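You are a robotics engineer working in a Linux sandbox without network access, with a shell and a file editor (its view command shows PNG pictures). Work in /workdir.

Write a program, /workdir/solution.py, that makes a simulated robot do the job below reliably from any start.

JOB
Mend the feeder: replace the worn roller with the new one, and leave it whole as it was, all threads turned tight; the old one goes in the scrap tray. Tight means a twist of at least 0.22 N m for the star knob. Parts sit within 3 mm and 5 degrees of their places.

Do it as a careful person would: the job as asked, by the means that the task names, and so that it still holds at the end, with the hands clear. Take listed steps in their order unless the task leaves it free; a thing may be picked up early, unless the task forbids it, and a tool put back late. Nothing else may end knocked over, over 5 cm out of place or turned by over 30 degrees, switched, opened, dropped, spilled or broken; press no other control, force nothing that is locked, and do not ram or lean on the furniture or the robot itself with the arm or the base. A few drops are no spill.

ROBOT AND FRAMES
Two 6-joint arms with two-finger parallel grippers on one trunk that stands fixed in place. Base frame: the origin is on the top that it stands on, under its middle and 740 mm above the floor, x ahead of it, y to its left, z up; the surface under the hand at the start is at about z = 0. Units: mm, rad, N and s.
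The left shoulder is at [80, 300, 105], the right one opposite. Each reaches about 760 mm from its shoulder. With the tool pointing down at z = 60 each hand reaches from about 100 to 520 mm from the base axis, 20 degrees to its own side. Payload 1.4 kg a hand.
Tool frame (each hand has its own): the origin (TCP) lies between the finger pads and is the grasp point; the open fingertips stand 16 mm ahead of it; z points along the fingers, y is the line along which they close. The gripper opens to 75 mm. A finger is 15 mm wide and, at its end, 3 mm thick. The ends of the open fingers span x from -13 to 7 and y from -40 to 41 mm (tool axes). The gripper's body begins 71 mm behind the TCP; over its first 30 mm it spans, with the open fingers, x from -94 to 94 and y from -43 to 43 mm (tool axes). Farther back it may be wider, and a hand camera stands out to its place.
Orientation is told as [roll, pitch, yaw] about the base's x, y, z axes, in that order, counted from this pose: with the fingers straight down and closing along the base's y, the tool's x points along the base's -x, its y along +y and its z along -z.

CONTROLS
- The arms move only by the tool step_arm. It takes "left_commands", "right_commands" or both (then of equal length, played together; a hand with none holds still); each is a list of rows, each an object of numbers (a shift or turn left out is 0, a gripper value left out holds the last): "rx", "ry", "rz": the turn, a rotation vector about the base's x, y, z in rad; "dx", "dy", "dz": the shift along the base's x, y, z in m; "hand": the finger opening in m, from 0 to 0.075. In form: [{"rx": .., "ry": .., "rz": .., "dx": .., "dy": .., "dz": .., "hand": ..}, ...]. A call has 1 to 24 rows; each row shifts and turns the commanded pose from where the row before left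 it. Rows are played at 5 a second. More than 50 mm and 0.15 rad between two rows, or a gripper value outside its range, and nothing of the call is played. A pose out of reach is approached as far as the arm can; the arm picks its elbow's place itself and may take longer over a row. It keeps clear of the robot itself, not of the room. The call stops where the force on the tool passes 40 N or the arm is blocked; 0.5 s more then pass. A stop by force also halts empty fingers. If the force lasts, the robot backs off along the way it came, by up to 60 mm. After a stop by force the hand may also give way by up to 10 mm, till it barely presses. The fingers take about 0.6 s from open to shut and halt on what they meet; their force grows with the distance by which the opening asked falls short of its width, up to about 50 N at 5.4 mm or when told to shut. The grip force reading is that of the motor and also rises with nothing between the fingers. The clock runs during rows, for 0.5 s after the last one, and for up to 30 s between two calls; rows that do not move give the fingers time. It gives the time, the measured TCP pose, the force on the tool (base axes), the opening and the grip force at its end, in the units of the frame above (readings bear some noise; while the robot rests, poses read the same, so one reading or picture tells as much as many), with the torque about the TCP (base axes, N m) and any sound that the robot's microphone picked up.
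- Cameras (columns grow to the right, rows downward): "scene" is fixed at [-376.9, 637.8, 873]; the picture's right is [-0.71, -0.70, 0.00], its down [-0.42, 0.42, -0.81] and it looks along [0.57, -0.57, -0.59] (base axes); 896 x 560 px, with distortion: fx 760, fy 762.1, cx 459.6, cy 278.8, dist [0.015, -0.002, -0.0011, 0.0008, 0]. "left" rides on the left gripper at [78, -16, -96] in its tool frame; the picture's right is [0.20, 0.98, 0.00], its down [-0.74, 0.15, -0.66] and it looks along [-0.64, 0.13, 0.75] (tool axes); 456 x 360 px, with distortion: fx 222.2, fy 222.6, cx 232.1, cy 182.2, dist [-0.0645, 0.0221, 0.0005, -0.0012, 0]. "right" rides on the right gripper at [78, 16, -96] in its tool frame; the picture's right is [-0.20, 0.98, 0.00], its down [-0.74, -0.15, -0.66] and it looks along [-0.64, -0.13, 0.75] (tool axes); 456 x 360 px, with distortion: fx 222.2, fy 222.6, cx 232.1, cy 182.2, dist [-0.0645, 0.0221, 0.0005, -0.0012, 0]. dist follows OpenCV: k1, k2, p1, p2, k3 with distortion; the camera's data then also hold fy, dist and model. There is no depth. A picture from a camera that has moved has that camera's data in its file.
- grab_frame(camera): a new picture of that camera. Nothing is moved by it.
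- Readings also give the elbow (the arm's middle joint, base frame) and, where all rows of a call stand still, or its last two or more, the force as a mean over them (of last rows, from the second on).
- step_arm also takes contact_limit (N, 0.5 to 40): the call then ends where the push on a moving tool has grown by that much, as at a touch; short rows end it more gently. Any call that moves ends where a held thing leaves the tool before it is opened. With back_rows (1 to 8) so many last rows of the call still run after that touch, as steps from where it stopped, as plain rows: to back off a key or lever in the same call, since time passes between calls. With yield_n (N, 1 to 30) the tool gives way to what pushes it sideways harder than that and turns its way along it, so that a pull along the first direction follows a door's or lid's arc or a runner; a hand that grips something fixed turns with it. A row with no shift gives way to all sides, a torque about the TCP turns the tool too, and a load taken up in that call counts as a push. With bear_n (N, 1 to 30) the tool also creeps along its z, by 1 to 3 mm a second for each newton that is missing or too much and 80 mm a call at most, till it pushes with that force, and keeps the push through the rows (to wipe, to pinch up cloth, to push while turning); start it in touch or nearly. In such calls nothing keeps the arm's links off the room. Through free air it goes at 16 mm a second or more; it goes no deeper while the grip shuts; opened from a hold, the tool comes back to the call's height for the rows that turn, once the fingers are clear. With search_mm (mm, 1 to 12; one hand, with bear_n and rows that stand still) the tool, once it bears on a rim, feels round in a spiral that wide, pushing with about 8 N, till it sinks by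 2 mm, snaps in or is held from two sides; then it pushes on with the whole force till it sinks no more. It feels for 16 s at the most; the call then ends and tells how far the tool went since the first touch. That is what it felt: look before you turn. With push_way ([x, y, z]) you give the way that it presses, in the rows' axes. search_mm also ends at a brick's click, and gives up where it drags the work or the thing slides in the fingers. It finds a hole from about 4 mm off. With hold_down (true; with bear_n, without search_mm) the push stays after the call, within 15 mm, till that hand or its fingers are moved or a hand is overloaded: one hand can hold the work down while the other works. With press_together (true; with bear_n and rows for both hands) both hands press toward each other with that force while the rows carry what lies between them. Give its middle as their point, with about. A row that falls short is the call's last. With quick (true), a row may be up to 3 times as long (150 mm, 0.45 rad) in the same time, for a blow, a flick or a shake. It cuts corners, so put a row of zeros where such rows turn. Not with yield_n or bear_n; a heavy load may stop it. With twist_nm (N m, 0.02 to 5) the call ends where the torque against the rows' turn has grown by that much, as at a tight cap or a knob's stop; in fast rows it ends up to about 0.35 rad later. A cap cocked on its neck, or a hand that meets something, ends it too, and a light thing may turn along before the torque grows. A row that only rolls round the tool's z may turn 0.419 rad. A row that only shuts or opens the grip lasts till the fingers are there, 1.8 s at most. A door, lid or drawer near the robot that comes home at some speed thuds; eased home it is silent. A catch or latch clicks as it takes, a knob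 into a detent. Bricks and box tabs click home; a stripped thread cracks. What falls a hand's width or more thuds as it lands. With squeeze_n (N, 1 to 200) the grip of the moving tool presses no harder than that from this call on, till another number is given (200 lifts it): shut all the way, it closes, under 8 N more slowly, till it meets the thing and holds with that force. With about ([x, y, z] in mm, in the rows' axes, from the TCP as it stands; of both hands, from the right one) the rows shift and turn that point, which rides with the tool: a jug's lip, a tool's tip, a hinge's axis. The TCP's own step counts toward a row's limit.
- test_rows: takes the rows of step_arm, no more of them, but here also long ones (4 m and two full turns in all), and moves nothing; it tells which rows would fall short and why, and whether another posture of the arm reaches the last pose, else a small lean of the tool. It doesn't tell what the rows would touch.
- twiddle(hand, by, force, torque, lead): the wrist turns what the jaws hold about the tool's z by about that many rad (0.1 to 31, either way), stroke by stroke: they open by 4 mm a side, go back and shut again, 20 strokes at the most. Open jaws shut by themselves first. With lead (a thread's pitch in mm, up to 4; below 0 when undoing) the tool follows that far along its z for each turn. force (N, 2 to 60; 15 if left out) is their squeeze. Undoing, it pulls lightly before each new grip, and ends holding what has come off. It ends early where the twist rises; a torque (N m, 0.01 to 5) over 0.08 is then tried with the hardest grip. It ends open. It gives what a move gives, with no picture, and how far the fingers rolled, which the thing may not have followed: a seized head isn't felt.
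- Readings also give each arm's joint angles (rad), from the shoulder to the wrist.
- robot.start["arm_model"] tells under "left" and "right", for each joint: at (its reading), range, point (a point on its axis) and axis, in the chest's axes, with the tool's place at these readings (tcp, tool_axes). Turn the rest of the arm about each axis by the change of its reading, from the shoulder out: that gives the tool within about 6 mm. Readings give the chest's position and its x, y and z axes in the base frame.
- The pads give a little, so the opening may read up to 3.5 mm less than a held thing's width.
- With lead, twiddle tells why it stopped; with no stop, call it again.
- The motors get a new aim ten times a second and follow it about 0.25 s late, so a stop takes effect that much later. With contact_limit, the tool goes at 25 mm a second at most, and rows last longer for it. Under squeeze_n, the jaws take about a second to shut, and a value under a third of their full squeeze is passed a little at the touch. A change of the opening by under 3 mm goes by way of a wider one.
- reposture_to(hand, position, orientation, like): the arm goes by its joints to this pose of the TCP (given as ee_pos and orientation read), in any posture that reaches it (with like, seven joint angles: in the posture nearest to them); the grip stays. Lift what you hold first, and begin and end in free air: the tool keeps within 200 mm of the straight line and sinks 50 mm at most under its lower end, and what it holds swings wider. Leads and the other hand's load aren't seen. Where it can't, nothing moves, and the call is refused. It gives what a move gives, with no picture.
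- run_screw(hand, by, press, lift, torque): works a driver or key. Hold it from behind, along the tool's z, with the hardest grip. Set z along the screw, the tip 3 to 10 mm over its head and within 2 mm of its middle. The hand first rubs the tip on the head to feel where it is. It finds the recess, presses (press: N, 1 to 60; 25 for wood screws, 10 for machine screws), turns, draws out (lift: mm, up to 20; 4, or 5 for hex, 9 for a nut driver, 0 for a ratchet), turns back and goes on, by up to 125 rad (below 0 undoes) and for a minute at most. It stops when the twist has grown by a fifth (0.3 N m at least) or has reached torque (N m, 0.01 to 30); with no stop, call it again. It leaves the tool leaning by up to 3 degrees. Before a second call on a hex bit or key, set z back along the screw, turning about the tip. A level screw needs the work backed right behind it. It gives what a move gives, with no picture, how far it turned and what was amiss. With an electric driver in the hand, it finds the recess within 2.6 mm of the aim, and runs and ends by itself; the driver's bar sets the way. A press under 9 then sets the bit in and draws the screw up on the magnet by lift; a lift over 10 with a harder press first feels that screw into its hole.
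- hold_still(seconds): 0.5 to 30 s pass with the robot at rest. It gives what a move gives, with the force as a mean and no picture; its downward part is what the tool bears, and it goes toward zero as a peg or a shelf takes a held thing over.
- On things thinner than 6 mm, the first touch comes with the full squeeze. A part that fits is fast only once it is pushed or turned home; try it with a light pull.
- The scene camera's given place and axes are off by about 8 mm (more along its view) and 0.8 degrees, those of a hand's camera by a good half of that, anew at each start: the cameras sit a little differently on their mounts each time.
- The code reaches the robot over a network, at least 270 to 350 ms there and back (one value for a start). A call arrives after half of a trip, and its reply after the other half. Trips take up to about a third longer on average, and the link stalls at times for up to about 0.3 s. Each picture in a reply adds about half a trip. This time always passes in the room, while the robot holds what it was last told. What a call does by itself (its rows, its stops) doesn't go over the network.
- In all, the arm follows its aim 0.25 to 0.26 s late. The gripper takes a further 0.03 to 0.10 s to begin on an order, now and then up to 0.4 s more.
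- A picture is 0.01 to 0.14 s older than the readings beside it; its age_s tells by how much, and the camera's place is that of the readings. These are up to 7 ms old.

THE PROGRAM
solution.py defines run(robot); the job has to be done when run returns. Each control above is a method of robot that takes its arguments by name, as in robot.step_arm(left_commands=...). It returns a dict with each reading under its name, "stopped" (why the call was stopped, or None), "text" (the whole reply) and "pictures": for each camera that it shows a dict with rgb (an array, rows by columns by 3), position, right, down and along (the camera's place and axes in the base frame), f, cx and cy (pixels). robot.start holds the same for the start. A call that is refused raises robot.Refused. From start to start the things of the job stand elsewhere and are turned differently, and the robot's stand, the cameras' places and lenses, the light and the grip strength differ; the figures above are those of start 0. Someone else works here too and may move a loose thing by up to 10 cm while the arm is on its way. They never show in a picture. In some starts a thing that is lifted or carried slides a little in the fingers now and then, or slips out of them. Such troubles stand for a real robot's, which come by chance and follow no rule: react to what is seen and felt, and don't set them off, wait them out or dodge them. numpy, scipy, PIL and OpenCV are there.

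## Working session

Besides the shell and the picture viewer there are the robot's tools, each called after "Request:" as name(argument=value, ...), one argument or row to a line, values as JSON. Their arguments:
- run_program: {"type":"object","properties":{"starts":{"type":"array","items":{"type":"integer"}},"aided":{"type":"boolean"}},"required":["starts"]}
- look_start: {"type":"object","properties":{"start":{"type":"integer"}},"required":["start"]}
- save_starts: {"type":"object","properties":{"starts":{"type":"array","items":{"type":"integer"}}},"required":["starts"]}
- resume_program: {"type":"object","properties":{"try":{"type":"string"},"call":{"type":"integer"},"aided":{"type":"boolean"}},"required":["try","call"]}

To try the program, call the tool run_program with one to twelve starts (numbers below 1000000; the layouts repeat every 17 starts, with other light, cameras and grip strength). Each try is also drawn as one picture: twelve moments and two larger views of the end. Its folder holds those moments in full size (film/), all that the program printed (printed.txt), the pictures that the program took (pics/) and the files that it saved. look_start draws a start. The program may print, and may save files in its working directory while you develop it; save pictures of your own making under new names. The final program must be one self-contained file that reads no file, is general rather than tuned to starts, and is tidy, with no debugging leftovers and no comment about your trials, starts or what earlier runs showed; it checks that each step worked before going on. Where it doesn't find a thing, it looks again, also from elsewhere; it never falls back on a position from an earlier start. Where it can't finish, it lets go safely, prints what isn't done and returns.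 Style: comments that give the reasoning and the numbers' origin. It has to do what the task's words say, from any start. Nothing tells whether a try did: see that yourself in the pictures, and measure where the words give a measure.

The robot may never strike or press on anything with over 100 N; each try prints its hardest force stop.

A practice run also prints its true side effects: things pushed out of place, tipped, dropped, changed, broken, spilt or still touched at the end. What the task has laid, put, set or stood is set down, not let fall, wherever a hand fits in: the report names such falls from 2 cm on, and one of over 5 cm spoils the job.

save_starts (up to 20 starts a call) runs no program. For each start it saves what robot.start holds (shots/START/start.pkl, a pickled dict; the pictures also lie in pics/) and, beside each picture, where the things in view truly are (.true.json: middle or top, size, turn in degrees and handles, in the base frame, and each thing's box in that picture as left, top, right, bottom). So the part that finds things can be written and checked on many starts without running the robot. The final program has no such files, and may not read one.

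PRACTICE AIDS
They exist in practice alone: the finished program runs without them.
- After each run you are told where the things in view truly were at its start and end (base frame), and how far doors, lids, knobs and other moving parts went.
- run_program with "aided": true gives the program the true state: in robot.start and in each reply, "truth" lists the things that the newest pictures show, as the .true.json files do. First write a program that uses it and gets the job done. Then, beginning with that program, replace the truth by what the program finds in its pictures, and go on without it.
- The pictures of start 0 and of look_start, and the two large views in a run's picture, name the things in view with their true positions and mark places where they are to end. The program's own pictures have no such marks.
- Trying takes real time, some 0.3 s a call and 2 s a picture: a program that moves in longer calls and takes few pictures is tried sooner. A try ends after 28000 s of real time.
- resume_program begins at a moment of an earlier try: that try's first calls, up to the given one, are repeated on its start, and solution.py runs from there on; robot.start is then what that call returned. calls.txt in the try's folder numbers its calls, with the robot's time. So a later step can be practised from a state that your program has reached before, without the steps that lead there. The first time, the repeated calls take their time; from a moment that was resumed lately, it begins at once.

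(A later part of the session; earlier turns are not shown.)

```bash
cd /workdir; cat dev/parts/80_handle.py
```

```text
# ---------------------------------------------------------------- picking and placing

ANY_YAW = np.radians(np.arange(0, 360, 15))
GENTLY = {"contact_limit": 20}      # N; the joints' friction alone reads as up to 15


class Target:
    """Where a part is to rest: the place, the yaws allowed, its tilt about the closing line, and the
    height up to which a shaft guides it."""

    def __init__(self, place, yaws=ANY_YAW, tilt=0.0, guided=0.0):
        self.place, self.yaws, self.tilt, self.guided = place, yaws, tilt, guided

    def poses(self, kind, hold):
        """The part's poses there, when the tool has this pose in the part's frame."""
        turn = upright((0, 0, 0), yaw_of(hold) if self.tilt else 0.0)
        T = pose(rot([0, self.tilt, 0])) @ inv(turn)
        T = shifted(T, -apply(T, kind.skin)[:, 2].min() * UP) if self.tilt else T
        return [upright(self.place, yaw) @ T for yaw in self.yaws]


def seat_of(part):
    return Target(part.seat[:3, 3], [yaw_of(part.seat)] if part.kind is BAR else ANY_YAW, guided=part.entry + 4)


def hold_on(kind, turn, lean, back=0.0):
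    """The tool's pose in a part's frame: turned about the part's axis, leaned, and drawn back."""
    return tool_pose([0, 0, kind.grip_height], turn, lean) @ pose(None, -GRIP_POINT - back * UP)


def opening_for(kind, hold):
    """The part's width between the fingers, and 9 mm on either side."""
    return min(np.ptp(kind.skin @ hold[:3, 1]) + 18, 75)


class Handler(Scout):
    """Plans grips that suit both ends of a move, and carries parts."""

    # -- planning

    def best_pair(self, arm, kind, pairs, heights, guided, ahead):
        """Of (part's pose, hold) pairs, the one within reach and clear of other things at which the
        wrist is rolled the least. The fingers must close on a level line and lean by 47 degrees at most.
        Planning ahead asks for more room, since the grip will not come out just as planned."""
        gap_left, room = (1.5, 0.06) if ahead else (-2.5, 0.025)

        def roll(tool):
            return abs(wrap(yaw_of(tool) - arm.heading(tool[:3, 3])))

        def cost(pair):
            tool = pair[0] @ pair[1]
            return roll(tool) + sum(np.linalg.norm((tool - met)[:2, 3]) < 25 and abs(wrap(yaw_of(tool) - yaw_of(met))) < 0.5
                                    for met in self.bench.met) * np.pi

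        for T, hold in sorted(pairs, key=cost):
            tool = T @ hold
            if (tool[2, 2] < -0.68 and abs(tool[2, 1]) < 0.2 and roll(tool) < 2.0 and arm.distance(T[:3, 3]) < 540
                    and self.bench.clearance(heights, apply(tool, gripper_skin(opening_for(kind, hold)))) > gap_left
                    and all(arm.reaches(shifted(tool, rise * UP), room) for rise in {0, max(guided - T[2, 3], 0)})):
                return T, hold
        return None

    def resting_pose(self, arm, part, hold, target, heights, ahead=False):
        pairs = [(T, hold) for T in target.poses(part.kind, hold)]
        pair = self.best_pair(arm, part.kind, pairs, heights, target.guided, ahead)
        return pair and pair[0]

    def plan(self, part, targets_for, arms, leans=None):
        """An arm and a hold that serve both where the part is and at one of that arm's targets."""
        kind, standing = part.kind, tilt_of(part.T) < 0.3
        # A lean gains height. A part on its side is gripped at a slant and turned up by leaning the other way.
        leans = leans or ((0, 0.09, 0.17, 0.26, 0.35, 0.45) if standing else (0.56, -0.56, 0.785, -0.785, 1.1, 2.356, -2.356))
        poses = [part.T]
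        if not standing and kind is not KNOB:
            poses.append(part.T @ twist_pose(np.r_[0, 0, 0, np.pi, 0, 0], kind.middle))      # its ends are alike
        step = max(kind.period if abs(part.T[2, 2]) > 0.95 else kind.period / 2, ANY_YAW[1])
        guided = part.entry + 4 if part.state == "seated" else 0.0
        arms = sorted(arms, key=lambda arm: arm.distance(part.middle()))
        targets = {arm: targets_for(arm) for arm in arms}
        # A change of hands is worth it where it saves two steps of lean.
        options = sorted([(k + 1.5 * (arm is not self.working), arm, lean, back) for arm in arms
                          for k, lean in enumerate(leans) for back in (0, 3)], key=lambda option: option[0])
        for heights in (self.bench.heights(part, 6), self.bench.heights(part, 3)):
            for _, arm, lean, back in options:
                pairs = [(T, hold_on(kind, turn, lean, back)) for T in poses for turn in np.arange(0, 6.28, step)]
                while pair := self.best_pair(arm, kind, pairs, heights, guided, True):
                    if any(self.resting_pose(arm, part, pair[1], target, heights, True) is not None for target in targets[arm]):
                        part.T = pair[0]
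                        return arm, pair[1]
                    pairs = [other for other in pairs if kind is BAR and other[1] is not pair[1]]
        return None

    def parking(self, part, arms):
        return [Target(place, [yaw, yaw + np.pi] if part.kind is BAR else ANY_YAW)
                for place, yaw in self.bench.spots(part, arms)]

    def fetch(self, part, targets_for, arms=None, leans=None):
        """Gets the part into a hand that can bring it to a target. Where no one grip does that, it is
        first stood up, or turned on its side, or handed over on the bench."""
        arms = arms or self.arms
        for arm in self.arms:
            if arm.held:
                self.park(arm)
        for _ in range(8):
            if part.state == "lost":
                self.search(part)
            standing = tilt_of(part.T) < 0.3
            ways = [lambda arm: self.parking(part, self.arms)] if standing else []
            ways.append(lambda arm: self.parking(part, [arm]))
            if not standing:
                ways.append(lambda arm: [Target(t.place, arm.heading(t.place) + np.array([1.57, -1.57]), tilt)
                                         for t in self.parking(part, [arm])[:3] for tilt in (1.57, -1.57)])
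            plan, way = self.plan(part, targets_for, arms, leans) if standing else None, None
            while not plan and ways:
                way = ways.pop(0)
                plan = self.plan(part, way, self.arms)
            if not plan:
                raise Trouble(f"no hand can get hold of the {part.name}")
            arm, hold = plan
            if not arm.calibrated:
                self.calibrate(arm)      # its reach is known only then
                continue
            self.take(arm, part, hold)
            if way is None:
                return arm
            self.set_down(arm, way(arm))
        raise Trouble(f"no grip on the {part.name} suits where it has to go")

    # -- doing

    def steer(self, arm, goal, within, lever=0.0):
        """Small moves till the tool is at the goal; a turn counts as the way it makes at the lever's end."""
        for _ in range(4):
            shift, turn = gap(arm.true(), goal)
            if np.linalg.norm(shift[:2]) + lever * abs(turn[2]) < within and abs(shift[2]) < 1.5:
                return True
            if not arm.move(goal):
                raise Trouble(f"the {arm.side} hand met something")
        return False

    def lower(self, arm, goal):
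        if not arm.move(goal, **GENTLY):
            self.bench.met.append(goal)
            raise Trouble(f"the {arm.side} hand met something on its way down")

    def close_on(self, arm, part, hold):
        """Shuts the fingers; the pads give, so they read up to 3.5 mm less than the part's width."""
        off = (inv(arm.true()) @ part.T - inv(hold))[:3, 3] * [1, 0, 1]      # the fingers centre it along y
        arm.grip(0)
        width = np.ptp(part.kind.skin @ hold[:3, 1])
        if not -6 < arm.width() - width < 5:
            raise Trouble(f"the fingers closed to {arm.width():.0f} mm on the {part.name}")
        arm.hold(part, shifted(inv(hold), off))

    def take(self, arm, part, hold):
        self.travel(arm, part.T @ hold, opening_for(part.kind, hold))
        for above in (True, False):
            view = self.look(arm)
            if part.state == "loose" and not self.track(part, view):
                raise Trouble(f"the {part.name} is not where it was")
            if above:
                self.lower(arm, shifted(part.T @ hold, 2 * UP))
        self.steer(arm, part.T @ hold, 1.2, part.kind.size[0] / 2)
        rise = part.entry + 5 - part.T[2, 3] if part.state == "seated" else 20
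        self.close_on(arm, part, hold)
        lifted = arm.press(shifted(arm.true(), rise * UP), 15, contact_limit=30)
        self.check_grip(arm)
        if not lifted:
            raise Trouble(f"the {part.name} is stuck")
        self.look(arm)

    def release(self, arm, state):
        """Takes the push off first, or the open hand would spring down."""
        part, hold = arm.held, inv(arm.in_hand)
        self.check_grip(arm)
        arm.press(arm.true())
        arm.grip(opening_for(part.kind, hold))
        arm.held, part.state = None, state

    def carry(self, arm, targets):
        """Goes above the first target that suits the grip; gives it, and the part's pose there."""
        part, hold = arm.held, inv(arm.in_hand)
        for heights in (self.bench.heights(part, margin) for margin in (12, 6, 3, 0)):
            for target in targets:
                T = self.resting_pose(arm, part, hold, target, heights)
                if T is not None and self.bench.route(arm, T @ hold, None):
                    self.travel(arm, T @ hold)
                    return target, T
        raise Trouble(f"the {part.name} cannot be brought to its place with this grip")

    def put(self, arm, T):
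        """Lowers the part to rest at T. The last 5 mm lie beyond it: they allow for errors of height."""
        part = arm.held
        self.lower(arm, shifted(T, 8 * UP) @ inv(arm.in_hand))
        arm.press(shifted(T, -5 * UP) @ inv(arm.in_hand), **GENTLY)
        self.check_grip(arm)
        if part.T[2, 3] > T[2, 3] + 6:
            self.bench.met.append(T @ inv(arm.in_hand))
            raise Trouble(f"the {part.name} does not come down to rest")
        self.release(arm, "loose")
        part.T = shifted(T, (part.T[:3, 3] - T[:3, 3]) * [1, 1, 0])
        self.travel(arm, arm.true())
        self.track(part, self.look(arm))

    def set_down(self, arm, targets):
        part = arm.held
        for _ in range(3):
            target, T = self.carry(arm, targets)
            self.look(arm)
            if self.bench.fits(self.bench.elbow_room(part), part.kind, target.place, yaw_of(T), gap=8):
                return self.put(arm, T)
            targets = [other for other in targets if np.linalg.norm(other.place - target.place) > 60]
        raise Trouble(f"there is no free place for the {part.name}")

    def park(self, arm):
        self.set_down(arm, self.parking(arm.held, [arm]))

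    def line_up(self, arm, T):
        """Holds the part 3 mm over its shaft or stud, till a picture shows it on the axis."""
        part = arm.held
        over = shifted(T, (part.entry + 3 - T[2, 3]) * UP)
        for _ in range(5):
            view = self.look(arm)
            if np.linalg.norm(rotvec(arm.in_hand[:3, :3].T @ arm.taken_as[:3, :3])) > 0.07:
                raise Trouble(f"the {part.name} has turned in the fingers")
            shift, turn = gap(part.T, over)
            miss = np.linalg.norm(shift[:2]) + part.kind.size[0] / 2 * abs(turn[2])
            if view.fixed and miss < 1.2 and abs(shift[2]) < 2:
                break
            self.steer(arm, over @ inv(arm.in_hand), 0.9, part.kind.size[0] / 2)
        arm.anchor()

    def feel_around(self, arm, T):
        """Pushes toward T along a spiral 3 mm wide, twisting a little for the bar's two ends."""
        steps = []
        for k in range(1, 24):
            twist = np.r_[np.sqrt(k / 23) * 3 * np.array([np.cos(0.9 * k), np.sin(0.9 * k), 0]), 0, 0, 0.012 * np.sin(0.55 * k)]
            steps.append((arm.as_read(twist_pose(twist, T[:3, 3]) @ T @ inv(arm.in_hand)), None))
        arm.drive(steps + [(arm.as_read(T @ inv(arm.in_hand)), None)])

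    def push_to(self, arm, T, z, beyond):
        """Pushes the part down its axis to a height, feeling around if it stops short. The arm is a
        spring of 0.8 N/mm, so the way beyond sets the force."""
        goal = shifted(T, (z - beyond - T[2, 3]) * UP)
        arm.press(goal @ inv(arm.in_hand), **GENTLY)
        self.check_grip(arm)
        if arm.held.T[2, 3] > z + 2.5:
            self.feel_around(arm, shifted(T, (max(z - beyond, arm.held.T[2, 3] - 10) - T[2, 3]) * UP))
            arm.press(goal @ inv(arm.in_hand), **GENTLY)
            self.check_grip(arm)
        return arm.held.T[2, 3] <= z + 2.5

    def insert(self, arm):
        """Slides the held part down its shaft or studs onto its seat, and lets go of it there."""
        part = arm.held
        _, T = self.carry(arm, [seat_of(part)])
        for _ in range(3):
            self.line_up(arm, T)
            if self.push_to(arm, T, part.entry - 6, 2) and self.push_to(arm, T, T[2, 3], 6):
                self.release(arm, "seated")
                part.T = T
                return
            arm.press(shifted(T, (part.entry + 6 - T[2, 3]) * UP) @ inv(arm.in_hand), 15, contact_limit=30)
        raise Trouble(f"the {part.name} does not go onto its seat")
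```

```bash
cd /workdir; cat dev/parts/85_knob.py dev/parts/90_job.py; cat dev/wrap.py dev/spy.py dev/ed.py
```

```text
# ---------------------------------------------------------------- the star knobs

LOBE = np.pi / 3
# Openings (mm): clear of the lobes (38 across); 20 N on the flats between them (32.5 across); full force.
CLEAR, LIGHT, FIRM = 48, 30, 0
FAST, SLOW = np.radians(18), np.radians(7.5)      # a row's turn
TIGHT = 0.36      # N m over the wrist's own friction: the 0.22 that is asked for, and room for the reading's errors


class Winder:
    """Turns a knob on its stud with one hand, stroke by stroke. Yaws count from the arm's heading and
    stay within +-half; over 0 undoes. The hand follows the thread's pitch."""

    def __init__(self, arm, knob, lean, half):
        self.arm, self.knob, self.lean, self.half = arm, knob, lean, half
        self.heading, self.hold = arm.heading(knob.seat[:3, 3]), hold_on(KNOB, 0, lean)

    def knob_at(self, yaw, z):
        return upright(np.r_[self.knob.seat[:2, 3], z], self.heading + yaw)

    def height(self):
        return self.knob.T[2, 3]

    def yaw(self):
        return wrap(yaw_of(self.arm.true()) - self.heading)

    def feasible(self):
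        """The pads put up with 2 degrees of lean in a stroke; a knob that is put on does not."""
        return (self.arm.reaches(self.knob_at(0.45, STUD_TOP + 4) @ self.hold, 0.07) and
                all(self.arm.reaches(self.knob_at(yaw, THREAD_TOP) @ self.hold, spare=0.035)
                    for yaw in np.linspace(-self.half, self.half, 5)))

    def sweep(self, start, end, pace, width, pitch=0.0):
        count = int(np.ceil(abs(end - start) / pace - 0.05))
        return [(self.arm.as_read(self.knob_at(yaw, self.height() + pitch * (yaw - start) / (2 * np.pi)) @ self.hold), width)
                for yaw in np.linspace(start, end, max(count, 1) + 1)[1:]]

    def turned(self, start):
        """Books the turn that the knob has made with the fingers."""
        end = self.yaw()
        self.knob.T = self.knob_at(end, self.height() + PITCH * (end - start) / (2 * np.pi))

    def stroke(self, way, width, pace, **stop):
        """Opens, swings back to the farthest pair of flats, shuts and turns. False if it was stopped."""
        now, flats = self.yaw(), wrap(yaw_of(self.knob.T) - self.heading)
        start = flats - way * LOBE * np.floor((way * flats + self.half) / LOBE + 0.15)
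        back = self.sweep(now, start, np.radians(22.5), CLEAR)
        # The arm trails its rows by 0.25 s: two rows at rest let it arrive, two more let the fingers shut.
        regrip = self.sweep(now, now, pace, CLEAR) + back + back[-1:] * 2 + [(back[-1][0], width)] * 2
        turn = self.sweep(start, way * self.half, pace, width, PITCH)
        if len(regrip + turn) > 24:
            self.arm.drive(regrip, quick=True)
            regrip = []
        done = self.arm.drive(regrip + turn, quick=True, **stop)
        if self.arm.width() < 26:
            raise Trouble(f"the fingers missed the {self.knob.name}")
        self.turned(start)
        return done

    def pulls_off(self):
        """A pull of 16 mm, about 13 N: on the thread the hand rises by 1 or 2 mm, else nearly all the way."""
        before = self.arm.true()
        self.arm.press(shifted(before, 16 * UP), 8)
        if self.arm.true()[2, 3] - before[2, 3] > 5:
            return True
        self.arm.press(before, 16)
        return False

    def twist(self):
        return self.arm.get("ft_torque")[2]

    def wring(self, goal):
        """Goes on in steps of 5 degrees (about 0.1 N m each) till the twist reads the goal."""
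        start = yaw = self.yaw()
        while self.twist() < goal and yaw > max(-self.half - 0.3, start - 0.9):
            yaw -= np.radians(5)
            self.arm.drive(self.sweep(yaw, yaw, SLOW, FIRM) * 3)
        self.turned(start)
        return self.twist() >= goal


class Fitter(Handler):
    """Takes the knobs off and puts them on."""

    def winder(self, knob):
        """The nearest arm that can turn the knob, with the longest stroke and the least lean."""
        for arm in sorted(self.arms, key=lambda arm: arm.distance(knob.seat[:3, 3])):
            for half, lean in [(half, lean) for half in np.radians([90, 60, 30]) for lean in (0, 0.09, 0.17, 0.26, 0.35)]:
                winder = Winder(arm, knob, lean, half)
                if winder.feasible():
                    if arm.calibrated:
                        return winder
                    self.calibrate(arm)      # its reach is known only then
                    return self.winder(knob)
        raise Trouble(f"no hand can turn the {knob.name}")

    def sight_knob(self, winder):
        """Finds how the lobes stand, and how high the knob is on its stud."""
        arm, knob = winder.arm, winder.knob
        view, others, best = self.look(arm), self.bench.things(knob) + arm.items(), (0.3, knob.T)
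        for turn in (0, LOBE / 3, -LOBE / 3):
            trial = Item(knob.name, knob.solids, knob.T @ upright((0, 0, 0), turn))
            fit = refine(view, trial, others, (5, 4, 3, 2), shift=0.5, rise=1.0, turn=0.3)
            best = max(best, (fit.share, trial.T), key=lambda found: found[0])
        knob.T = winder.knob_at(yaw_of(best[1]) - winder.heading, knob.T[2, 3])
        return best[1][2, 3]

    def straddle(self, winder, way):
        """Brings the open fingers down beside the knob, at the start of a stroke."""
        goal = winder.knob_at(-way * (winder.half - 0.3), winder.height()) @ winder.hold
        self.travel(winder.arm, goal, CLEAR + 6)
        self.look(winder.arm)
        self.lower(winder.arm, goal)
        self.sight_knob(winder)
        self.steer(winder.arm, goal, 1.2)

    def wind(self, winder, way, width, pace, **stop):
        done = winder.stroke(way, width, pace, **stop)
        if winder.arm.width() > 33.8:      # the pads lie on the lobes, so the knob's turn is not the hand's
            self.sight_knob(winder)
        return done

    def unscrew(self, knob):
        """Ends with the knob in the hand. From 0.6 turns before the thread's end each stroke ends in a pull."""
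        winder = self.winder(knob)
        arm, per_stroke = winder.arm, PITCH * winder.half / np.pi
        self.straddle(winder, 1)
        self.wind(winder, 1, FIRM, 1.6 * SLOW)
        while winder.height() < THREAD_TOP + 4 * PITCH:
            near_end = winder.height() + per_stroke > THREAD_TOP - 1.0 * PITCH
            self.wind(winder, 1, FIRM if near_end else LIGHT, FAST)
            in_hand = inv(arm.true()) @ knob.T
            if near_end and winder.pulls_off():
                arm.hold(knob, pose(in_hand[:3, :3], inv(winder.hold)[:3, 3]))
                self.look(arm)
                return
        raise Trouble(f"the {knob.name} does not come off")

    def start_thread(self, winder):
        """Sets the held knob on the stud and turns it in under a light push, till a pull cannot lift it."""
        arm, knob = winder.arm, winder.knob
        _, T = self.carry(arm, [self.stud(winder)])
        for attempt in range(3):
            self.line_up(arm, T)
            pushed = shifted(T, (THREAD_TOP - 5 - T[2, 3]) * UP)
            arm.press(pushed @ inv(arm.in_hand), 3)
            if attempt:
                self.feel_around(arm, pushed)
            start = winder.yaw()
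            arm.drive([(arm.as_read(pushed @ upright((0, 0, 0), -turn) @ inv(arm.in_hand)), None)
                       for turn in np.arange(SLOW, start + winder.half + 0.01, SLOW)], twist_nm=0.25)
            self.check_grip(arm)
            if not winder.pulls_off():
                arm.held, knob.state = None, "seated"
                knob.T = winder.knob_at(yaw_of(knob.T) - winder.heading,
                                        THREAD_TOP - 0.4 + PITCH * (winder.yaw() - start) / (2 * np.pi))
                return
            self.travel(arm, T @ inv(arm.in_hand))
        raise Trouble(f"the {knob.name} does not take the thread")

    @staticmethod
    def stud(winder):
        return Target(winder.knob.seat[:3, 3], winder.heading + 0.45 + LOBE * np.arange(6), guided=STUD_TOP + 4)

    def screw_on(self, knob):
        winder = self.winder(knob)
        arm, per_stroke, friction = winder.arm, PITCH * winder.half / np.pi, [0.07]
        if knob.state == "seated":
            self.straddle(winder, -1)
        else:
            self.fetch(knob, lambda arm: [self.stud(winder)], [arm], [winder.lean])
            self.start_thread(winder)
        while winder.height() > KNOB_SEAT - 3 * PITCH:
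            # A fast stroke would overrun the stop on torque, so the last 0.3 turns and more are slow.
            if winder.height() - per_stroke > KNOB_SEAT + 0.3 * PITCH:
                free = self.wind(winder, -1, LIGHT, FAST, twist_nm=0.3)
            else:
                free = self.wind(winder, -1, FIRM, SLOW, twist_nm=0.2)
            if free and winder.twist() < np.median(friction) + 0.2:
                friction.append(winder.twist())
            elif winder.wring(np.median(friction) + TIGHT):
                arm.press(arm.true())
                arm.grip(CLEAR + 6)
                knob.T = shifted(knob.T, max(KNOB_SEAT - winder.height(), 0) * UP)
                if max(winder.height(), self.sight_knob(winder)) < KNOB_SEAT + 2:
                    return
                self.unscrew(knob)
                raise Trouble(f"the {knob.name} jammed before it met the bar")
        raise Trouble(f"the {knob.name} does not get tight")


# ---------------------------------------------------------------- the job

class Job(Fitter):

    def __init__(self, robot):
        super().__init__(robot)
        self.new, self.tray = Part("new roller", ROLLER, entry=SHAFT_TOP), Part("scrap tray", TRAY)
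        self.worn = self.collar = None

    def survey(self):
        """Finds the feeder, its worn roller, the new one, the tray, and the bare bench between them."""
        self.find_feeder()
        bench = self.bench
        arm = min(self.arms, key=lambda arm: arm.distance(bench.frame.T[:3, 3]))
        arm.doubt_feeder(bench.frame.T, 0.06)
        views = self.calibrate(arm)
        shaft = self.worn_shaft(views)
        # The scene camera put the feeder up to 30 mm off. The arm has measured by how much.
        motion, was = arm.shed_error(), bench.frame.T
        bench.set_feeder(motion @ was)
        self.scene_shift = gap(was, bench.frame.T)[0]
        self.collar, self.new.seat = bench.collars[shaft], bench.rollers[shaft].seat
        self.worn = bench.parts[shaft] = Part("worn roller", WORN, self.new.seat, SHAFT_TOP)
        bench.parts += [self.new, self.tray]
        for view in views:
            view.T = motion @ view.T
            for item in view.robot:
                item.T = motion @ item.T
        self.first_views["scene"].T = shifted(self.first_views["scene"].given, self.scene_shift)
        views += [self.scene(), self.first_views["scene"]]
        for view in views:
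            bench.note(view, close=False)
        for part in (self.new, self.tray):
            if not any(self.sighted(part, view) for view in views):
                self.search(part)

    def worn_shaft(self, views):
        """The sound rollers are blue; the worn one is not."""
        blue = [[] for _ in SHAFTS]
        for view in views:
            pixels, _ = cells(view, 2)
            _, seen, pairs = cast(view, self.bench.things() + view.robot, pixels)
            for values, roller in zip(blue, self.bench.rollers):
                values += list(suits(sample(view.colour, pixels[seen == pairs.index((roller, roller.solids[0]))]), "blue"))
        shares = np.array([np.mean(values) if len(values) > 20 else np.nan for values in blue])
        if (shares < 0.3).sum() != 1:
            raise Trouble("the worn roller cannot be told from the others")
        return int(np.nanargmin(shares))

    def holder(self):
        return next((arm for arm in self.arms if arm.held), None)

    def take_off(self, part):
        """Off the feeder and onto a free place of the bench."""
        if part.state == "seated" and part.kind is KNOB:
            self.unscrew(part)
        elif part.state == "seated":
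            self.fetch(part, lambda arm: self.parking(part, [arm]))
        if part.state == "held":
            self.park(self.holder())
        if part.state == "lost":
            self.search(part)

    def in_tray(self, _arm=None):
        """Places on the tray's floor that leave room for the fingers, the middle first."""
        return [Target(apply(self.tray.T, [x, y, TRAY_FLOOR])) for x, y in ((0, 0), (18, 18), (18, -18), (-18, 18), (-18, -18))]

    def scrapped(self):
        return (self.worn.state == self.tray.state == "loose"
                and np.abs(apply(inv(self.tray.T), self.worn.middle())[:2]).max() < 50)

    def scrap(self, part):
        for thing in (self.tray, part):
            if thing.state == "lost":
                self.search(thing)
        if self.scrapped():
            return
        arm = self.fetch(part, self.in_tray)
        for _ in range(4):
            _, T = self.carry(arm, self.in_tray())
            was = self.tray.T
            if self.track(self.tray, self.look(arm)):
                self.put(arm, shifted(T, (self.tray.T - was)[:3, 3] * [1, 1, 0]))
                break
            if self.tray.state == "lost":
                self.search(self.tray)
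        if not self.scrapped():
            raise Trouble("the worn roller is not seen in the tray")

    def put_on(self, part):
        if part.kind is KNOB:
            self.screw_on(part)
        elif part.state != "seated":
            self.insert(self.fetch(part, lambda arm: [seat_of(part)]))

    def let_loose(self):
        """After a trouble: notes what has left the fingers, and opens those that are shut on something fixed."""
        for arm in self.arms:
            try:
                if arm.held:
                    self.check_grip(arm)
            except Trouble as trouble:
                print(trouble)
            if not arm.held and arm.width() < 70 and (arm.width() < 5 or arm.get("finger_force") > 5):
                arm.press(arm.true())
                arm.grip(max(arm.width() + 18, CLEAR))

    def see_through(self, step, *parts):
        """Each step goes on from whatever state it finds, so after a trouble it is simply begun again."""
        for tries_left in range(5, -1, -1):
            try:
                return step(*parts)
            except Trouble as trouble:
                print(trouble)
                self.let_loose()
                if not tries_left:
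                    raise

    def withdraw(self):
        """Sets down what is still held and takes the hands away."""
        if self.holder():
            self.see_through(lambda: self.holder() and self.park(self.holder()))
        if self.working:
            self.see_through(self.rest, self.working)

    def steps(self):
        knobs, bar = self.bench.knobs[::-1], self.bench.bar
        steps = [(f"take off the {part.name}", self.take_off, part) for part in knobs + [bar, self.collar]]
        steps.append(("put the worn roller in the scrap tray", self.scrap, self.worn))
        return steps + [(f"put on the {part.name}", self.put_on, part) for part in [self.new, self.collar, bar] + knobs[::-1]]


def run(robot):
    job, left = Job(robot), [("mend the feeder", None, None)]
    try:
        job.survey()
        left = job.steps()
        while left:
            job.see_through(*left[0][1:])
            print("done:", left.pop(0)[0])
    except Trouble as trouble:
        print(f"giving up, as {trouble}; not done:", ", ".join(text for text, _, _ in left))
    try:
        job.withdraw()
    except Trouble as trouble:
        print("the hands are not clear:", trouble)
# development wrapper: runs the parts with tracing and logs.  solution.py:  RESUME=None; exec(open('/workdir/dev/wrap.py').read())
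import sys,types,glob,time,pickle,builtins,traceback,os
S=types.ModuleType('sol'); sys.modules['sol']=S; G=S.__dict__
for _f in sorted(glob.glob('/workdir/dev/parts/*.py')): exec(compile(open(_f).read(),_f,'exec'),G)
G['time']=time; exec(open('/workdir/dev/spy.py').read(),G)
np=S.np; np.set_printoptions(precision=2,suppress=True,linewidth=200)
KINDS={n:v for n,v in G.items() if isinstance(v,S.Kind)}
SHARED={**KINDS,**{n+'.solids':k.solids for n,k in KINDS.items()},'FRAME':S.FRAME}
class Rec:
    def __init__(s,robot): s.r=robot; s.Refused=robot.Refused; s.start=robot.start; s.n=0; s.t=robot.start.get('t',0); s.log=open('log.pkl','wb'); s.truth=robot.start.get('truth')
    def put(s,**e): pickle.dump(dict(e,n=s.n,t=s.t),s.log); s.log.flush()
    def __getattr__(s,name):
        def f(**k):
            r=getattr(s.r,name)(**k); s.n+=1; s.t=r.get('t',s.t); s.truth=r.get('truth',s.truth)
            s.put(what='call',name=name,args=k,reply={a:b for a,b in r.items() if a!='pictures' or name=='grab_frame'})
            if r.get('stopped'): G['print']('   STOP',r['stopped'])
            snd=[l for l in r.get('text','').split('\n') if 'sound' in l.lower() or 'heard' in l.lower()]
            if snd: G['print']('   SOUND',snd)
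            return r
        return f
def kname(k): return next(n for n,v in KINDS.items() if v is k)
def run(robot):
    rec=Rec(robot); out=open('trace.txt','w')
    def pr(*a):
        line=f'{rec.t:.0f} #{rec.n} '+' '.join(map(str,a)); out.write(line+'\n'); out.flush()
        if not str(a[0]).startswith(' '): builtins.print(line)
    G['print']=pr; SHARED['robot']=rec
    rec.put(what='start',start=robot.start)
    _look=S.Scout.look
    def look(self,arm,rough=False):
        before=arm.true(); v=_look(self,arm,rough); sh,tu=S.gap(before,arm.true())
        rec.put(what='look',side=arm.side,T=v.T,fixed=v.fixed,tool=arm.true(),mount=arm.mount,width=arm.width(),errors=arm.errors,frame=self.bench.frame.T,held=arm.held and arm.held.name,in_hand=arm.in_hand,
                parts=[(p.name,kname(p.kind),p.state,p.T) for p in self.bench.parts])
        pr('     look',arm.side,'fixed' if v.fixed else 'NOT FIXED','%.2f/%d'%G.get('last_fit',(0,0)),'moved',sh.round(1),np.degrees(tu).round(1),
           *(['held %.2f'%getattr(v,'held_share',-1),S.twist_of(arm.in_hand@S.inv(arm.taken_as),S.GRIP_POINT)*[1,1,1,57,57,57]] if arm.held else []))
        return v
    S.Scout.look=look
    _align=S.align
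    def align(*a,**k):
        f=_align(*a,**k)
        if k.get('camera'): G['last_fit']=(f.share,f.count)
        return f
    G['align']=align
    ids={id(v):n for n,v in SHARED.items()}
    class Pk(pickle.Pickler):
        def persistent_id(s,o): return ids.get(id(o))
    class Un(pickle.Unpickler):
        def persistent_load(s,n): return SHARED[n]
    _see=S.Job.see_through
    def see(self,step,*parts):
        if step.__name__ in('take_off','scrap','put_on'):
            if id(self.first_views) not in ids: pickle.dump(self.first_views,open('first.pkl','wb')); ids[id(self.first_views)]='first'
            k=[s[1:] for s in _steps(self)].index((step,*parts)); Pk(open(f'state_{rec.n}.pkl','wb')).dump((k,self.__dict__)); pr('  STATE',k,'call',rec.n)
        return _see(self,step,*parts)
    _steps=S.Job.steps; S.Job.see_through=see
    if RESUME:
        SHARED['first']=pickle.load(open(os.path.dirname(RESUME)+'/first.pkl','rb'))
        k,d=Un(open(RESUME,'rb')).load()
        S.Job.__init__=lambda self,robot: self.__dict__.update(d); S.Job.survey=lambda self:None; S.Job.steps=lambda self:_steps(self)[k:STOP]
    t=time.time()
    try: S.run(rec)
    except Exception: pr(traceback.format_exc())
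    pr('END real %.0f cpu %.0f'%(time.time()-t,time.process_time()))
# development only: traces the job's steps
import functools
def _brief(x):
    if isinstance(x,Arm): return x.side
    if isinstance(x,Item): return x.name
    if isinstance(x,np.ndarray) and x.shape==(4,4): return f'<{x[:3,3].round(1).tolist()} y{np.degrees(yaw_of(x)):.0f} t{np.degrees(min(tilt_of(x),np.pi-tilt_of(x))):.0f}>'
    if isinstance(x,Winder): return f'W({x.arm.side},{x.lean},{np.degrees(x.half):.0f})'
    if isinstance(x,(tuple,)): return '('+','.join(_brief(y) for y in x)+')'
    if isinstance(x,(float,np.floating)): return f'{x:.2f}'
    if isinstance(x,(int,bool,str,np.bool_)) or x is None: return str(x)
    if isinstance(x,np.ndarray) and x.size<7: return str(x.round(1))
    return '_'
def _trace(cls,name,extra=None):
    f=getattr(cls,name)
    @functools.wraps(f)
    def g(self,*a,**k):
        t=time.process_time(); r=f(self,*a,**k)
        print('  ',name,*[_brief(x) for x in a],'->',_brief(r),extra(self,r,*a) if extra else '','%.1fs'%(time.process_time()-t) if time.process_time()-t>1.5 else '')
        return r
    setattr(cls,name,g)
for c,ns in ((Scout,'calibrate search sighted track'),(Handler,'plan take put insert push_to line_up feel_around carry'),(Fitter,'winder sight_knob start_thread'),(Winder,'pulls_off wring')):
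    for n in ns.split(): _trace(c,n)
P='/workdir/dev/parts/'
import glob
def sub(f,a,b):
    f=glob.glob(P+f+'*.py')[0]; s=open(f).read(); assert s.count(a)==1,(f,a,s.count(a)); open(f,'w').write(s.replace(a,b))
def between(f,a,z,b):
    "replaces from a up to (not including) z"
    f=glob.glob(P+f+'*.py')[0]; s=open(f).read(); assert s.count(a)==1,(f,a,s.count(a)); i=s.index(a); j=s.index(z,i+1) if z else len(s); open(f,'w').write(s[:i]+b+s[j:])
```

```bash
cd /workdir; cat dev/mock.py; cat dev/many.sh dev/many2.sh
```

```text
# usage: mock.py layout seed [troubles: m(ove) s(lide) d(rop)] [pitch deg]
import os
os.environ['OMP_NUM_THREADS']=os.environ['OPENBLAS_NUM_THREADS']='1'
exec(open('/workdir/dev/lib.py').read())
cv2.setNumThreads(1)
COL=dict(bench=0,green=-.35,blue=-.5,red=-.4,black=-1.4,alu=.2,steel=-.3,white=.3,worn=-.5,brass=-.3)
def rgb_of(m):
    a,b=np.array(MATERIALS[m][2:4])+[0.2,-0.26]; g=4.95+COL[m]-(a+b)/3
    return np.exp([g+a,g,g+b])-8
def mockfingers(T,w,mir):
    it=[Item('hand',[block([-85,-60,-95],[10,60,-66],'black')],T)]
    for s in (-1,1): it.append(Item('hand',MF[(s,mir)],T@pose(None,[0,s*w/2,0])))
    return it
MF={}
for mir in (0,1):
  for s in (-1,1):
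    L=FINGER_LINES[-s if mir else s]*[1,-1 if mir else 1,1]
    MF[(s,mir)]=[Solid([L[1],L[2],L[3],L[4],[6,0,-12.5],[-32,s*1.2,-12.5]],'black'),Solid([L[0],L[1],[6,0,-12.5],[-32,s*1.2,-12.5],L[5],[6,s*2,-60],[-59,s*20,-50]],'black')]
class Obj(Item):
    def __init__(s,name,kind,T): super().__init__(name,kind.solids,T); s.kind=kind; s.turns=None; s.on=None
class MArm: pass
class Mock:
    class Refused(Exception): pass
    def __init__(s,lay,seed,tr='',pitch=None):
        s.rng=rng=np.random.default_rng(seed*100+lay); s.st=st=pickle.load(open(f'/workdir/shots/{lay}/start.pkl','rb')); s.t=0; s.calls=0; s.pics=0; s.tr=tr; s.said=set(); s.mock_time=0
        f,n,t=LAY[lay]; s.F=F=upright([*f,0]); s.frame=Item('frame',FRAME,F)
        s.objs=[Obj('worn' if i==1 else 'roller',WORN if i==1 else ROLLER,F@q) for i,q in enumerate(ROLLER_SEATS)]+[Obj('collar%d'%i,COLLAR,F@q) for i,q in enumerate(COLLAR_SEATS)]+[Obj('bar',BAR,F@BAR_SEATS[0])]+[Obj('knob%d'%i,KNOB,F@q@upright([0,0,0],rng.uniform(0,1))) for i,q in enumerate(KNOB_SEATS)]
        for o in s.objs:
            o.on=o.T[:2,3].copy()
            if o.kind is KNOB: o.turns=-0.04
        s.objs+=[Obj('new',ROLLER,upright([*n,0])),Obj('tray',TRAY,upright([*t,0],rng.uniform(0,6)))]
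        d=rng.uniform(72,170); s.leaf=Item('leaflet',[Solid([[x,y,z] for y in(-210,210) for x,z in((d,0),(d+140,265),(d+190,0))],'white')],F)
        s.feet=Item('feet',[rod(45,0,90,'black',(60,y),sides=12) for y in(-300,300)]+[rod(45,0,45,'steel',(0,0),sides=12)],np.eye(4))
        s.arms={}
        class L: reading=st
        for h in('left','right'):
            a=MArm(); m=Arm(L,h); a.m=m; a.h=h
            e=rng.normal(size=len(m.SPREAD))*np.array([.003,.03,.03,.05,2,2,1,.01,.01]+[.6]*3+[.003]*3+[.004]*3+[0]*6)
            if pitch is not None: e[1]=np.radians(pitch)
            m.errors=e; a.cmd=m.read(); a.q=m.joints(); a.qf=a.q.copy(); a.read=m.read(); a.true=m.as_true(a.read,a.q); a.w=a.wc=75.; a.held=None; a.force=np.zeros(3); a.mz=0
            a.mount=twist_pose(np.r_[rng.normal(size=3)*2.5,rng.normal(size=3)*.003],m.mount[:3,3])@m.mount; s.arms[h]=a
        g=View(st['pictures']['scene']).given; s.scene=twist_pose(np.r_[rng.normal(size=3)*5,rng.normal(size=3)*.008],g[:3,3])@g
        s.rays={c:unit(View(p).rays(cells(View(p),1)[0])).astype(np.float32) for c,p in st['pictures'].items()}
        s.start=s.reading(); s.start['arm_model']=st['arm_model']; s.start['chest position']=st['chest position']; s.start['pictures']={c:s.picture(c) for c in s.rays}
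        s.move_left=2 if 'm' in tr else 0; s.drop_at=rng.integers(1,11) if 'd' in tr else -1; s.lifts=0
    def say(s,*a):
        k=' '.join(map(str,a[:3]))
        if k not in s.said: s.said.add(k); print('   MOCK t=%.0f'%s.t,*a)
    def picture(s,c):
        t0=time.time(); p=dict(s.st['pictures'][c]); items=[s.frame,s.leaf,s.feet]+s.objs
        if c=='scene': T=s.scene
        else:
            a=s.arms[c]; T=a.true@a.mount; g=a.read@a.m.mount; p.update(position=g[:3,3],right=g[:3,0],down=g[:3,1],along=g[:3,2])
        for a in s.arms.values(): items=items+mockfingers(a.true,a.w,a.h=='right')
        v=View(p); v.T=T; H,W=v.height,v.width; rays=(s.rays[c]@T[:3,:3].T.astype(np.float32)).reshape(H,W,3); o=T[:3,3]
        depth=np.where(rays[...,2]<-.05,-o[2]/np.minimum(rays[...,2],-.05),1e5); im=np.where((depth<2500)[...,None],rgb_of('bench'),rgb_of('steel')).astype(np.float32)
        for it in items:
            lo=apply(inv(it.T),o); M=inv(T)@it.T
            for so in it.solids:
                L=apply(M,so.points)
                if L[:,2].max()<5: continue
                if L[:,2].min()<5: x0,y0,x1,y1=0,0,W,H
                else:
                    px=L[:,:2]/L[:,2:]*v.K[0,0]+v.K[:2,2]; m=3+0.09*np.abs(px-v.K[:2,2]).max()*(c!='scene')+(c=='scene')*3; x0,y0=np.clip(px.min(0)-m,0,[W,H]).astype(int); x1,y1=np.clip(px.max(0)+m+1,0,[W,H]).astype(int)
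                if x1<=x0 or y1<=y0: continue
                d=so.hit(lo,rays[y0:y1,x0:x1].reshape(-1,3)@it.T[:3,:3]).reshape(y1-y0,x1-x0); m=d<depth[y0:y1,x0:x1]
                depth[y0:y1,x0:x1][m]=d[m]; im[y0:y1,x0:x1][m]=rgb_of(so.material)
        im=cv2.GaussianBlur(im,(0,0),0.7); im+=s.rng.standard_normal(im.shape,dtype=np.float32)*1.5; p['rgb']=np.clip(im,0,255).astype(np.uint8); s.pics+=1; s.mock_time+=time.time()-t0
        return p
    def grab_frame(s,camera): s.t+=0.55; s.calls+=1; return dict(stopped=None,text='',pictures={camera:s.picture(camera)})
    def reading(s,stopped=None,text=''):
        r=dict(t=round(s.t,1),stopped=stopped,text=text)
        for h,a in s.arms.items():
            q=np.zeros(7); q[a.m.chain.used]=a.q
            r.update({h+'_ee_pos':a.read[:3,3].round(1),h+'_orientation':Rotation.from_matrix(a.read[:3,:3]@TOOL_DOWN).as_euler('xyz').round(3),h+'_width':round(a.w,1),h+'_finger_force':min(50,9*max(a.w-a.wc,0)),h+'_joint angles':q.round(3),h+'_contact_force':a.force,h+'_ft_torque':[0,0,a.mz+0.07+s.rng.normal()*.03]})
        return r
    def support(s,o,T):
        "lowest allowed underside height for o at T, and its axis if guided"
        if tilt_of(T)<0.2 and o.kind is not TRAY:
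            pins=STUDS if o.kind is KNOB else (0,) if o.kind is BAR else SHAFTS
            for y in pins:
                c=apply(s.F,[0,y,0])[:2]; e=np.linalg.norm(T[:2,3]-c)+(115*abs(wrap(yaw_of(T)-yaw_of(s.F)-np.pi/2,np.pi)) if o.kind is BAR else 0)
                if e<12 or o.on is not None and np.allclose(o.on,c):
                    top=108 if o.kind in(KNOB,BAR) else 95.5
                    if (o.on is not None or e<1.5 and tilt_of(T)<.05):
                        z=105 if o.kind is KNOB else 83 if o.kind is BAR else max([22]+[p.T[2,3]+p.kind.size[2]-.4*(p.kind is not COLLAR) for p in s.objs if p is not o and p.kind in(ROLLER,WORN,COLLAR) and p.on is not None and np.allclose(p.on,c) and p.T[2,3]<T[2,3]+8])
                        return z,c,top
                    return top,None,top
        tr=s.objs[-1]; z=4 if np.abs(apply(inv(tr.T),T[:3,3])[:2]).max()<65 else 0
        return z+T[2,3]-apply(T,o.kind.skin)[:,2].min(),None,0
    def settle(s,a):
        m=a.m; q=m.chain.solve(a.cmd,a.q)
        if m.chain.room(q)<0: return False
        a.qf=np.clip(a.qf,q-m.PLAY*1.1,q+m.PLAY*1.1); free=m.chain.forward(a.qf)[0]; T=m.as_true(free,a.qf); T0=T.copy(); o=a.held; a.mz=0
        if o is not None:
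            P=T@a.rel
            if o.turns is not None:
                d=wrap(yaw_of(P)-yaw_of(o.T)); nt=o.turns+d/2/np.pi; back=0
                if nt<0 and d<=2e-3: a.mz=-nt*360*0.022
                o.turns=nt; a.on_turn=d; o.T=upright([*o.on,97+1.25*max(nt,0)+0.4*(nt>1)],yaw_of(P)); T=shifted(T,o.T[:3,3]-P[:3,3])
                if nt>6.03: o.turns=None; o.free_yaw=0
                if a.mz>0.9: s.say('overtight',o.name,a.mz)
            else:
                z,c,top=s.support(o,P)
                if P[2,3]<z: T=shifted(T,(z-P[2,3])*UP)
                zz=max(z,P[2,3])
                if c is not None and zz<top: o.on=c; T=shifted(T,np.r_[c-P[:2,3],0]*max(0,1-0.5/max(np.linalg.norm(c-P[:2,3]),1e-6)))
                else: o.on=None
                d=wrap(yaw_of(T@a.rel)-yaw_of(o.T)); o.T=T@a.rel
                if o.kind is KNOB and o.on is not None and zz<=105.05 and d<0:
                    o.free_yaw=getattr(o,'free_yaw',0)+d
                    if o.free_yaw<-.4: o.turns=6.0; o.free_yaw=0
        low=apply(T,np.vstack([MF[(k,a.h=='right')][0].points+[0,k*a.w/2,0] for k in(-1,1)]))[:,2].min()
        if low<0: T=shifted(T,-low*UP); s.say('tips','on','bench',round(low,1))
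        if o is not None and o.turns is None: o.T=T@a.rel
        a.true=T; a.force=(T-T0)[:3,3]*.8; a.read=shifted(free,(T-T0)[:3,3]); a.q=m.chain.solve(a.read,a.qf)
        if a.q is None: a.q=a.qf
        return True
    def collide(s,a):
        pts=[('hand',apply(a.true,gripper_skin(a.w)))]
        if a.held is not None and a.held.on is None: pts.append((a.held.name,apply(a.held.T,a.held.kind.skin)))
        if pts[0][1][:,2].min()<-3: s.say('COLLISION','hand','bench',pts[0][1][:,2].min().round(1))
        for nm,P in pts:
            lo,hi=P.min(0),P.max(0)
            for it in [s.frame,s.leaf,s.feet]+s.objs:
                if it is a.held: continue
                L=None
                for so in it.solids:
                    c=apply(it.T,so.middle)
                    if np.linalg.norm(np.maximum(np.maximum(lo-c,c-hi),0))>so.radius: continue
                    if L is None: L=apply(inv(it.T),P)
                    n=L[np.linalg.norm(L-so.middle,axis=1)<so.radius]
                    if len(n) and (pen:=-(n@so.planes[:,:3].T+so.planes[:,3]).max(1).min())>2.2: s.say('COLLISION',nm,it.name,round(pen,1),a.true[:3,3])
    def fingers(s,a):
        if a.held is not None and a.wc>a.w+1:
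            o=a.held; a.held=None; s.release(o)
        if a.held is None:
            if a.wc<a.w:
                for o in s.objs:
                    L=apply(inv(a.true)@o.T,o.kind.skin); c=apply(inv(a.true)@o.T,o.kind.middle)
                    if abs(c[0])<14 and abs(c[1])<12 and -12<c[2]<28 and np.ptp(L[:,1])>a.wc:
                        w=np.ptp(L[:,1]); 
                        if o.kind is KNOB and tilt_of(o.T)<.2:
                            d=wrap(yaw_of(a.true)-yaw_of(o.T),np.pi/3)
                            if abs(d)<.2:
                                o.T=o.T@upright([0,0,0],d); w=32.6
                                if o.turns is not None: o.turns+=d/2/np.pi
                        if o.kind is BAR: o.T=o.T@upright([0,0,0],wrap(yaw_of(a.true)-yaw_of(o.T),np.pi)); w=32
                        if np.hypot(c[0],c[1])>3.5 and tilt_of(o.T)<.2 and tilt_of(a.true@pose(TOOL_DOWN))<.1: s.say('grip off',o.name,c)
                        a.held=o; a.rel=shifted(inv(a.true)@o.T,[0,-c[1],0]); a.w=w-.4; a.z0=a.true[2,3]; a.counted=False; return
            a.w=max(a.wc,0)
    def release(s,o,drop=False):
        if o.turns is not None: return
        T=o.T; t=tilt_of(T)
        if o.on is None:
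            rests=o.kind.rests+([r@twist_pose(np.r_[0,0,0,np.pi,0,0],o.kind.middle) for r in o.kind.rests[:1]] if o.kind is not KNOB else [])
            r=min(rests,key=lambda r:abs(tilt_of(r)-t)); c=apply(T,o.kind.middle); low=apply(T,o.kind.skin)[:,2].min()
            yaw=yaw_of(T) if tilt_of(r)<.1 else np.arctan2(T[1,2],T[0,2])+np.pi/2
            if drop:
                r=o.kind.rests[s.rng.integers(len(o.kind.rests))]; yaw+=s.rng.normal()*(.2 if o.kind is BAR else 2)
                for k in range(999):
                    c2=c+np.r_[s.rng.normal(size=2)*(30+k),0]; P=apply(upright(c2*[1,1,0],yaw)@r,o.kind.skin); l=apply(inv(s.F),P)
                    if not((l[:,0]>-70)&(abs(l[:,1])<165)).any() and l[:,0].max()<40 and all(np.linalg.norm((P-p.T[:3,3])[:,:2],axis=1).min()>p.kind.size[0]*.7+15 for p in s.objs if p is not o and p.on is None): break
                c=c2
            elif low>8: s.say('FALL',o.name,low)
            T=upright(c*[1,1,0],yaw)@r
        else: T=upright(T[:3,3],yaw_of(T))
        o.T=shifted(T,(s.support(o,T)[0]-T[2,3])*UP)
    def trouble(s,a):
        o=a.held
        if o is not None and o.turns is None and o.on is None and a.true[2,3]>a.z0+12:
            if not a.counted: a.counted=True; s.lifts+=1
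            if s.lifts==s.drop_at and s.rng.random()<.15: a.held=None; a.w=a.wc; s.drop_at=-1; s.release(o,True); print('   MOCK drop',o.name,o.T[:3,3],np.degrees(tilt_of(o.T))); return True
            if 's' in s.tr and s.rng.random()<.012:
                tw=np.r_[s.rng.normal()*2,0,abs(s.rng.normal())*2,0,s.rng.normal()*.06,0]; a.rel=twist_pose(tw,GRIP_POINT)@a.rel; print('   MOCK slide',o.name,tw)
        if s.move_left and s.t>60:
            for o in s.objs:
                if o.on is None and all(b.held is not o for b in s.arms.values()) and 90<np.linalg.norm((a.true-o.T)[:2,3])<130 and s.rng.random()<.02 and not(o.name in('tray','worn') and s.objs[1].on is None and s.objs[1] is not a.held):
                    for k in range(99):
                        d=np.r_[s.rng.uniform(-70,70,2),0]; P=apply(o.T,o.kind.skin)+d; l=apply(inv(s.F),P)
                        if not((l[:,0]>-70)&(abs(l[:,1])<165)).any() and l[:,0].max()<40 and all(np.linalg.norm((P[:,None]-apply(p.T,p.kind.skin)[::7])[...,:2],axis=2).min()>25 for p in s.objs if p is not o and p.on is None): o.T=shifted(o.T,d); s.move_left-=1; print('   MOCK moved',o.name,d); return
    def step_arm(s,left_commands=None,right_commands=None,quick=False,contact_limit=None,twist_nm=None):
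        t0=time.time(); s.calls+=1; s.t+=.85; a=s.arms['left' if left_commands else 'right']; rows=left_commands or right_commands; k=3 if quick else 1; stop=None; text=''
        assert 1<=len(rows)<=24
        f0=np.linalg.norm(a.force); m0=a.mz
        for r in rows:
            d=np.array([r.get(x,0) for x in('dx','dy','dz')])*1000; w=np.array([r.get(x,0) for x in('rx','ry','rz')])
            assert np.linalg.norm(d)<=50*k and np.linalg.norm(w)<=.15*k and 0<=r.get('hand',0)<=.075
            s.t+=max(.2,np.linalg.norm(d)/25 if contact_limit else 0)+(.4 if len(rows)==1 and 'hand' in r else 0)
            if 'hand' in r: a.wc=r['hand']*1000; s.fingers(a)
            a.cmd=pose(rot(w)@a.cmd[:3,:3],a.cmd[:3,3]+d)
            if not s.settle(a): text='out of reach'; s.say('OUT','of','reach',a.cmd[:3,3])
            s.collide(a)
            if s.trouble(a): stop='thing left'
            f=np.linalg.norm(a.force)
            if f>40 or contact_limit and f-f0>contact_limit: stop='force'; print('   MOCK force stop',a.force,a.true[:3,3])
            if twist_nm and a.mz-m0>twist_nm: stop='twist'; a.cmd=pose(rot((a.mz/0.022/57.3)*UP)@a.read[:3,:3],a.read[:3,3]); s.settle(a); break
            if stop or text: a.cmd=a.read; s.settle(a); break
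        s.mock_time+=time.time()-t0
        return s.reading(stop,text)
    def verdict(s):
        o={p.name:p for p in s.objs}; bad=[]
        for n,seat in (('new',ROLLER_SEATS[1]),('collar1',COLLAR_SEATS[1]),('bar',BAR_SEATS[0]),('knob0',KNOB_SEATS[0]),('knob1',KNOB_SEATS[1])):
            if np.linalg.norm((o[n].T-s.F@seat)[:3,3])>2: bad.append(n)
        if o['bar'].T[:3,0]@(s.F@BAR_SEATS[0])[:3,0]<0: bad.append('bar turned')
        if np.abs(apply(inv(o['tray'].T),o['worn'].T[:3,3])[:2]).max()>45: bad.append('worn')
        tq=[round(-(o[k].turns or 0)*360*.022,2) for k in('knob0','knob1')]
        return ('FAIL',bad) if bad or min(tq)<.22 else 'OK',tq
if __name__=='__main__':
    A=sys.argv; m=Mock(int(A[1]),int(A[2]),A[3] if len(A)>3 else '',float(A[4]) if len(A)>4 else None); t=time.time()
    if os.environ.get('V'): exec(open('/workdir/dev/spy.py').read())
    _p=print
    def print(*a):
        if not(a and a[0]=='done:') or os.environ.get('V'): _p('%.0f'%m.t,*a,flush=True)
    run(m); _p('RESULT',A[1:],m.verdict(),'sim %.0f calls %d pics %d cpu %.0f (mock %.0f)'%(m.t,m.calls,m.pics,time.time()-t-m.mock_time,m.mock_time))
#!/bin/bash
# many.sh "layouts" seed troubles pitch
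for l in $1; do echo "$l $2 ${3:-n}${4:+ $4}"; done | xargs -P2 -L1 sh -c 'python3 /workdir/dev/mock.py "$@" > /tmp/mock_$1.txt 2>&1' _
for l in $1; do tail -n ${N:-8} /tmp/mock_$l.txt | cut -c1-220; done
#!/bin/bash
# many2.sh tag "layouts" seed troubles pitch : one core, logs in /tmp/mk/tag_N.txt
for l in $2; do V=1 nice -n 15 python3 /workdir/dev/mock.py $l $3 ${4:-n} $5 > /tmp/mk/$1_$l.txt 2>&1; done
```

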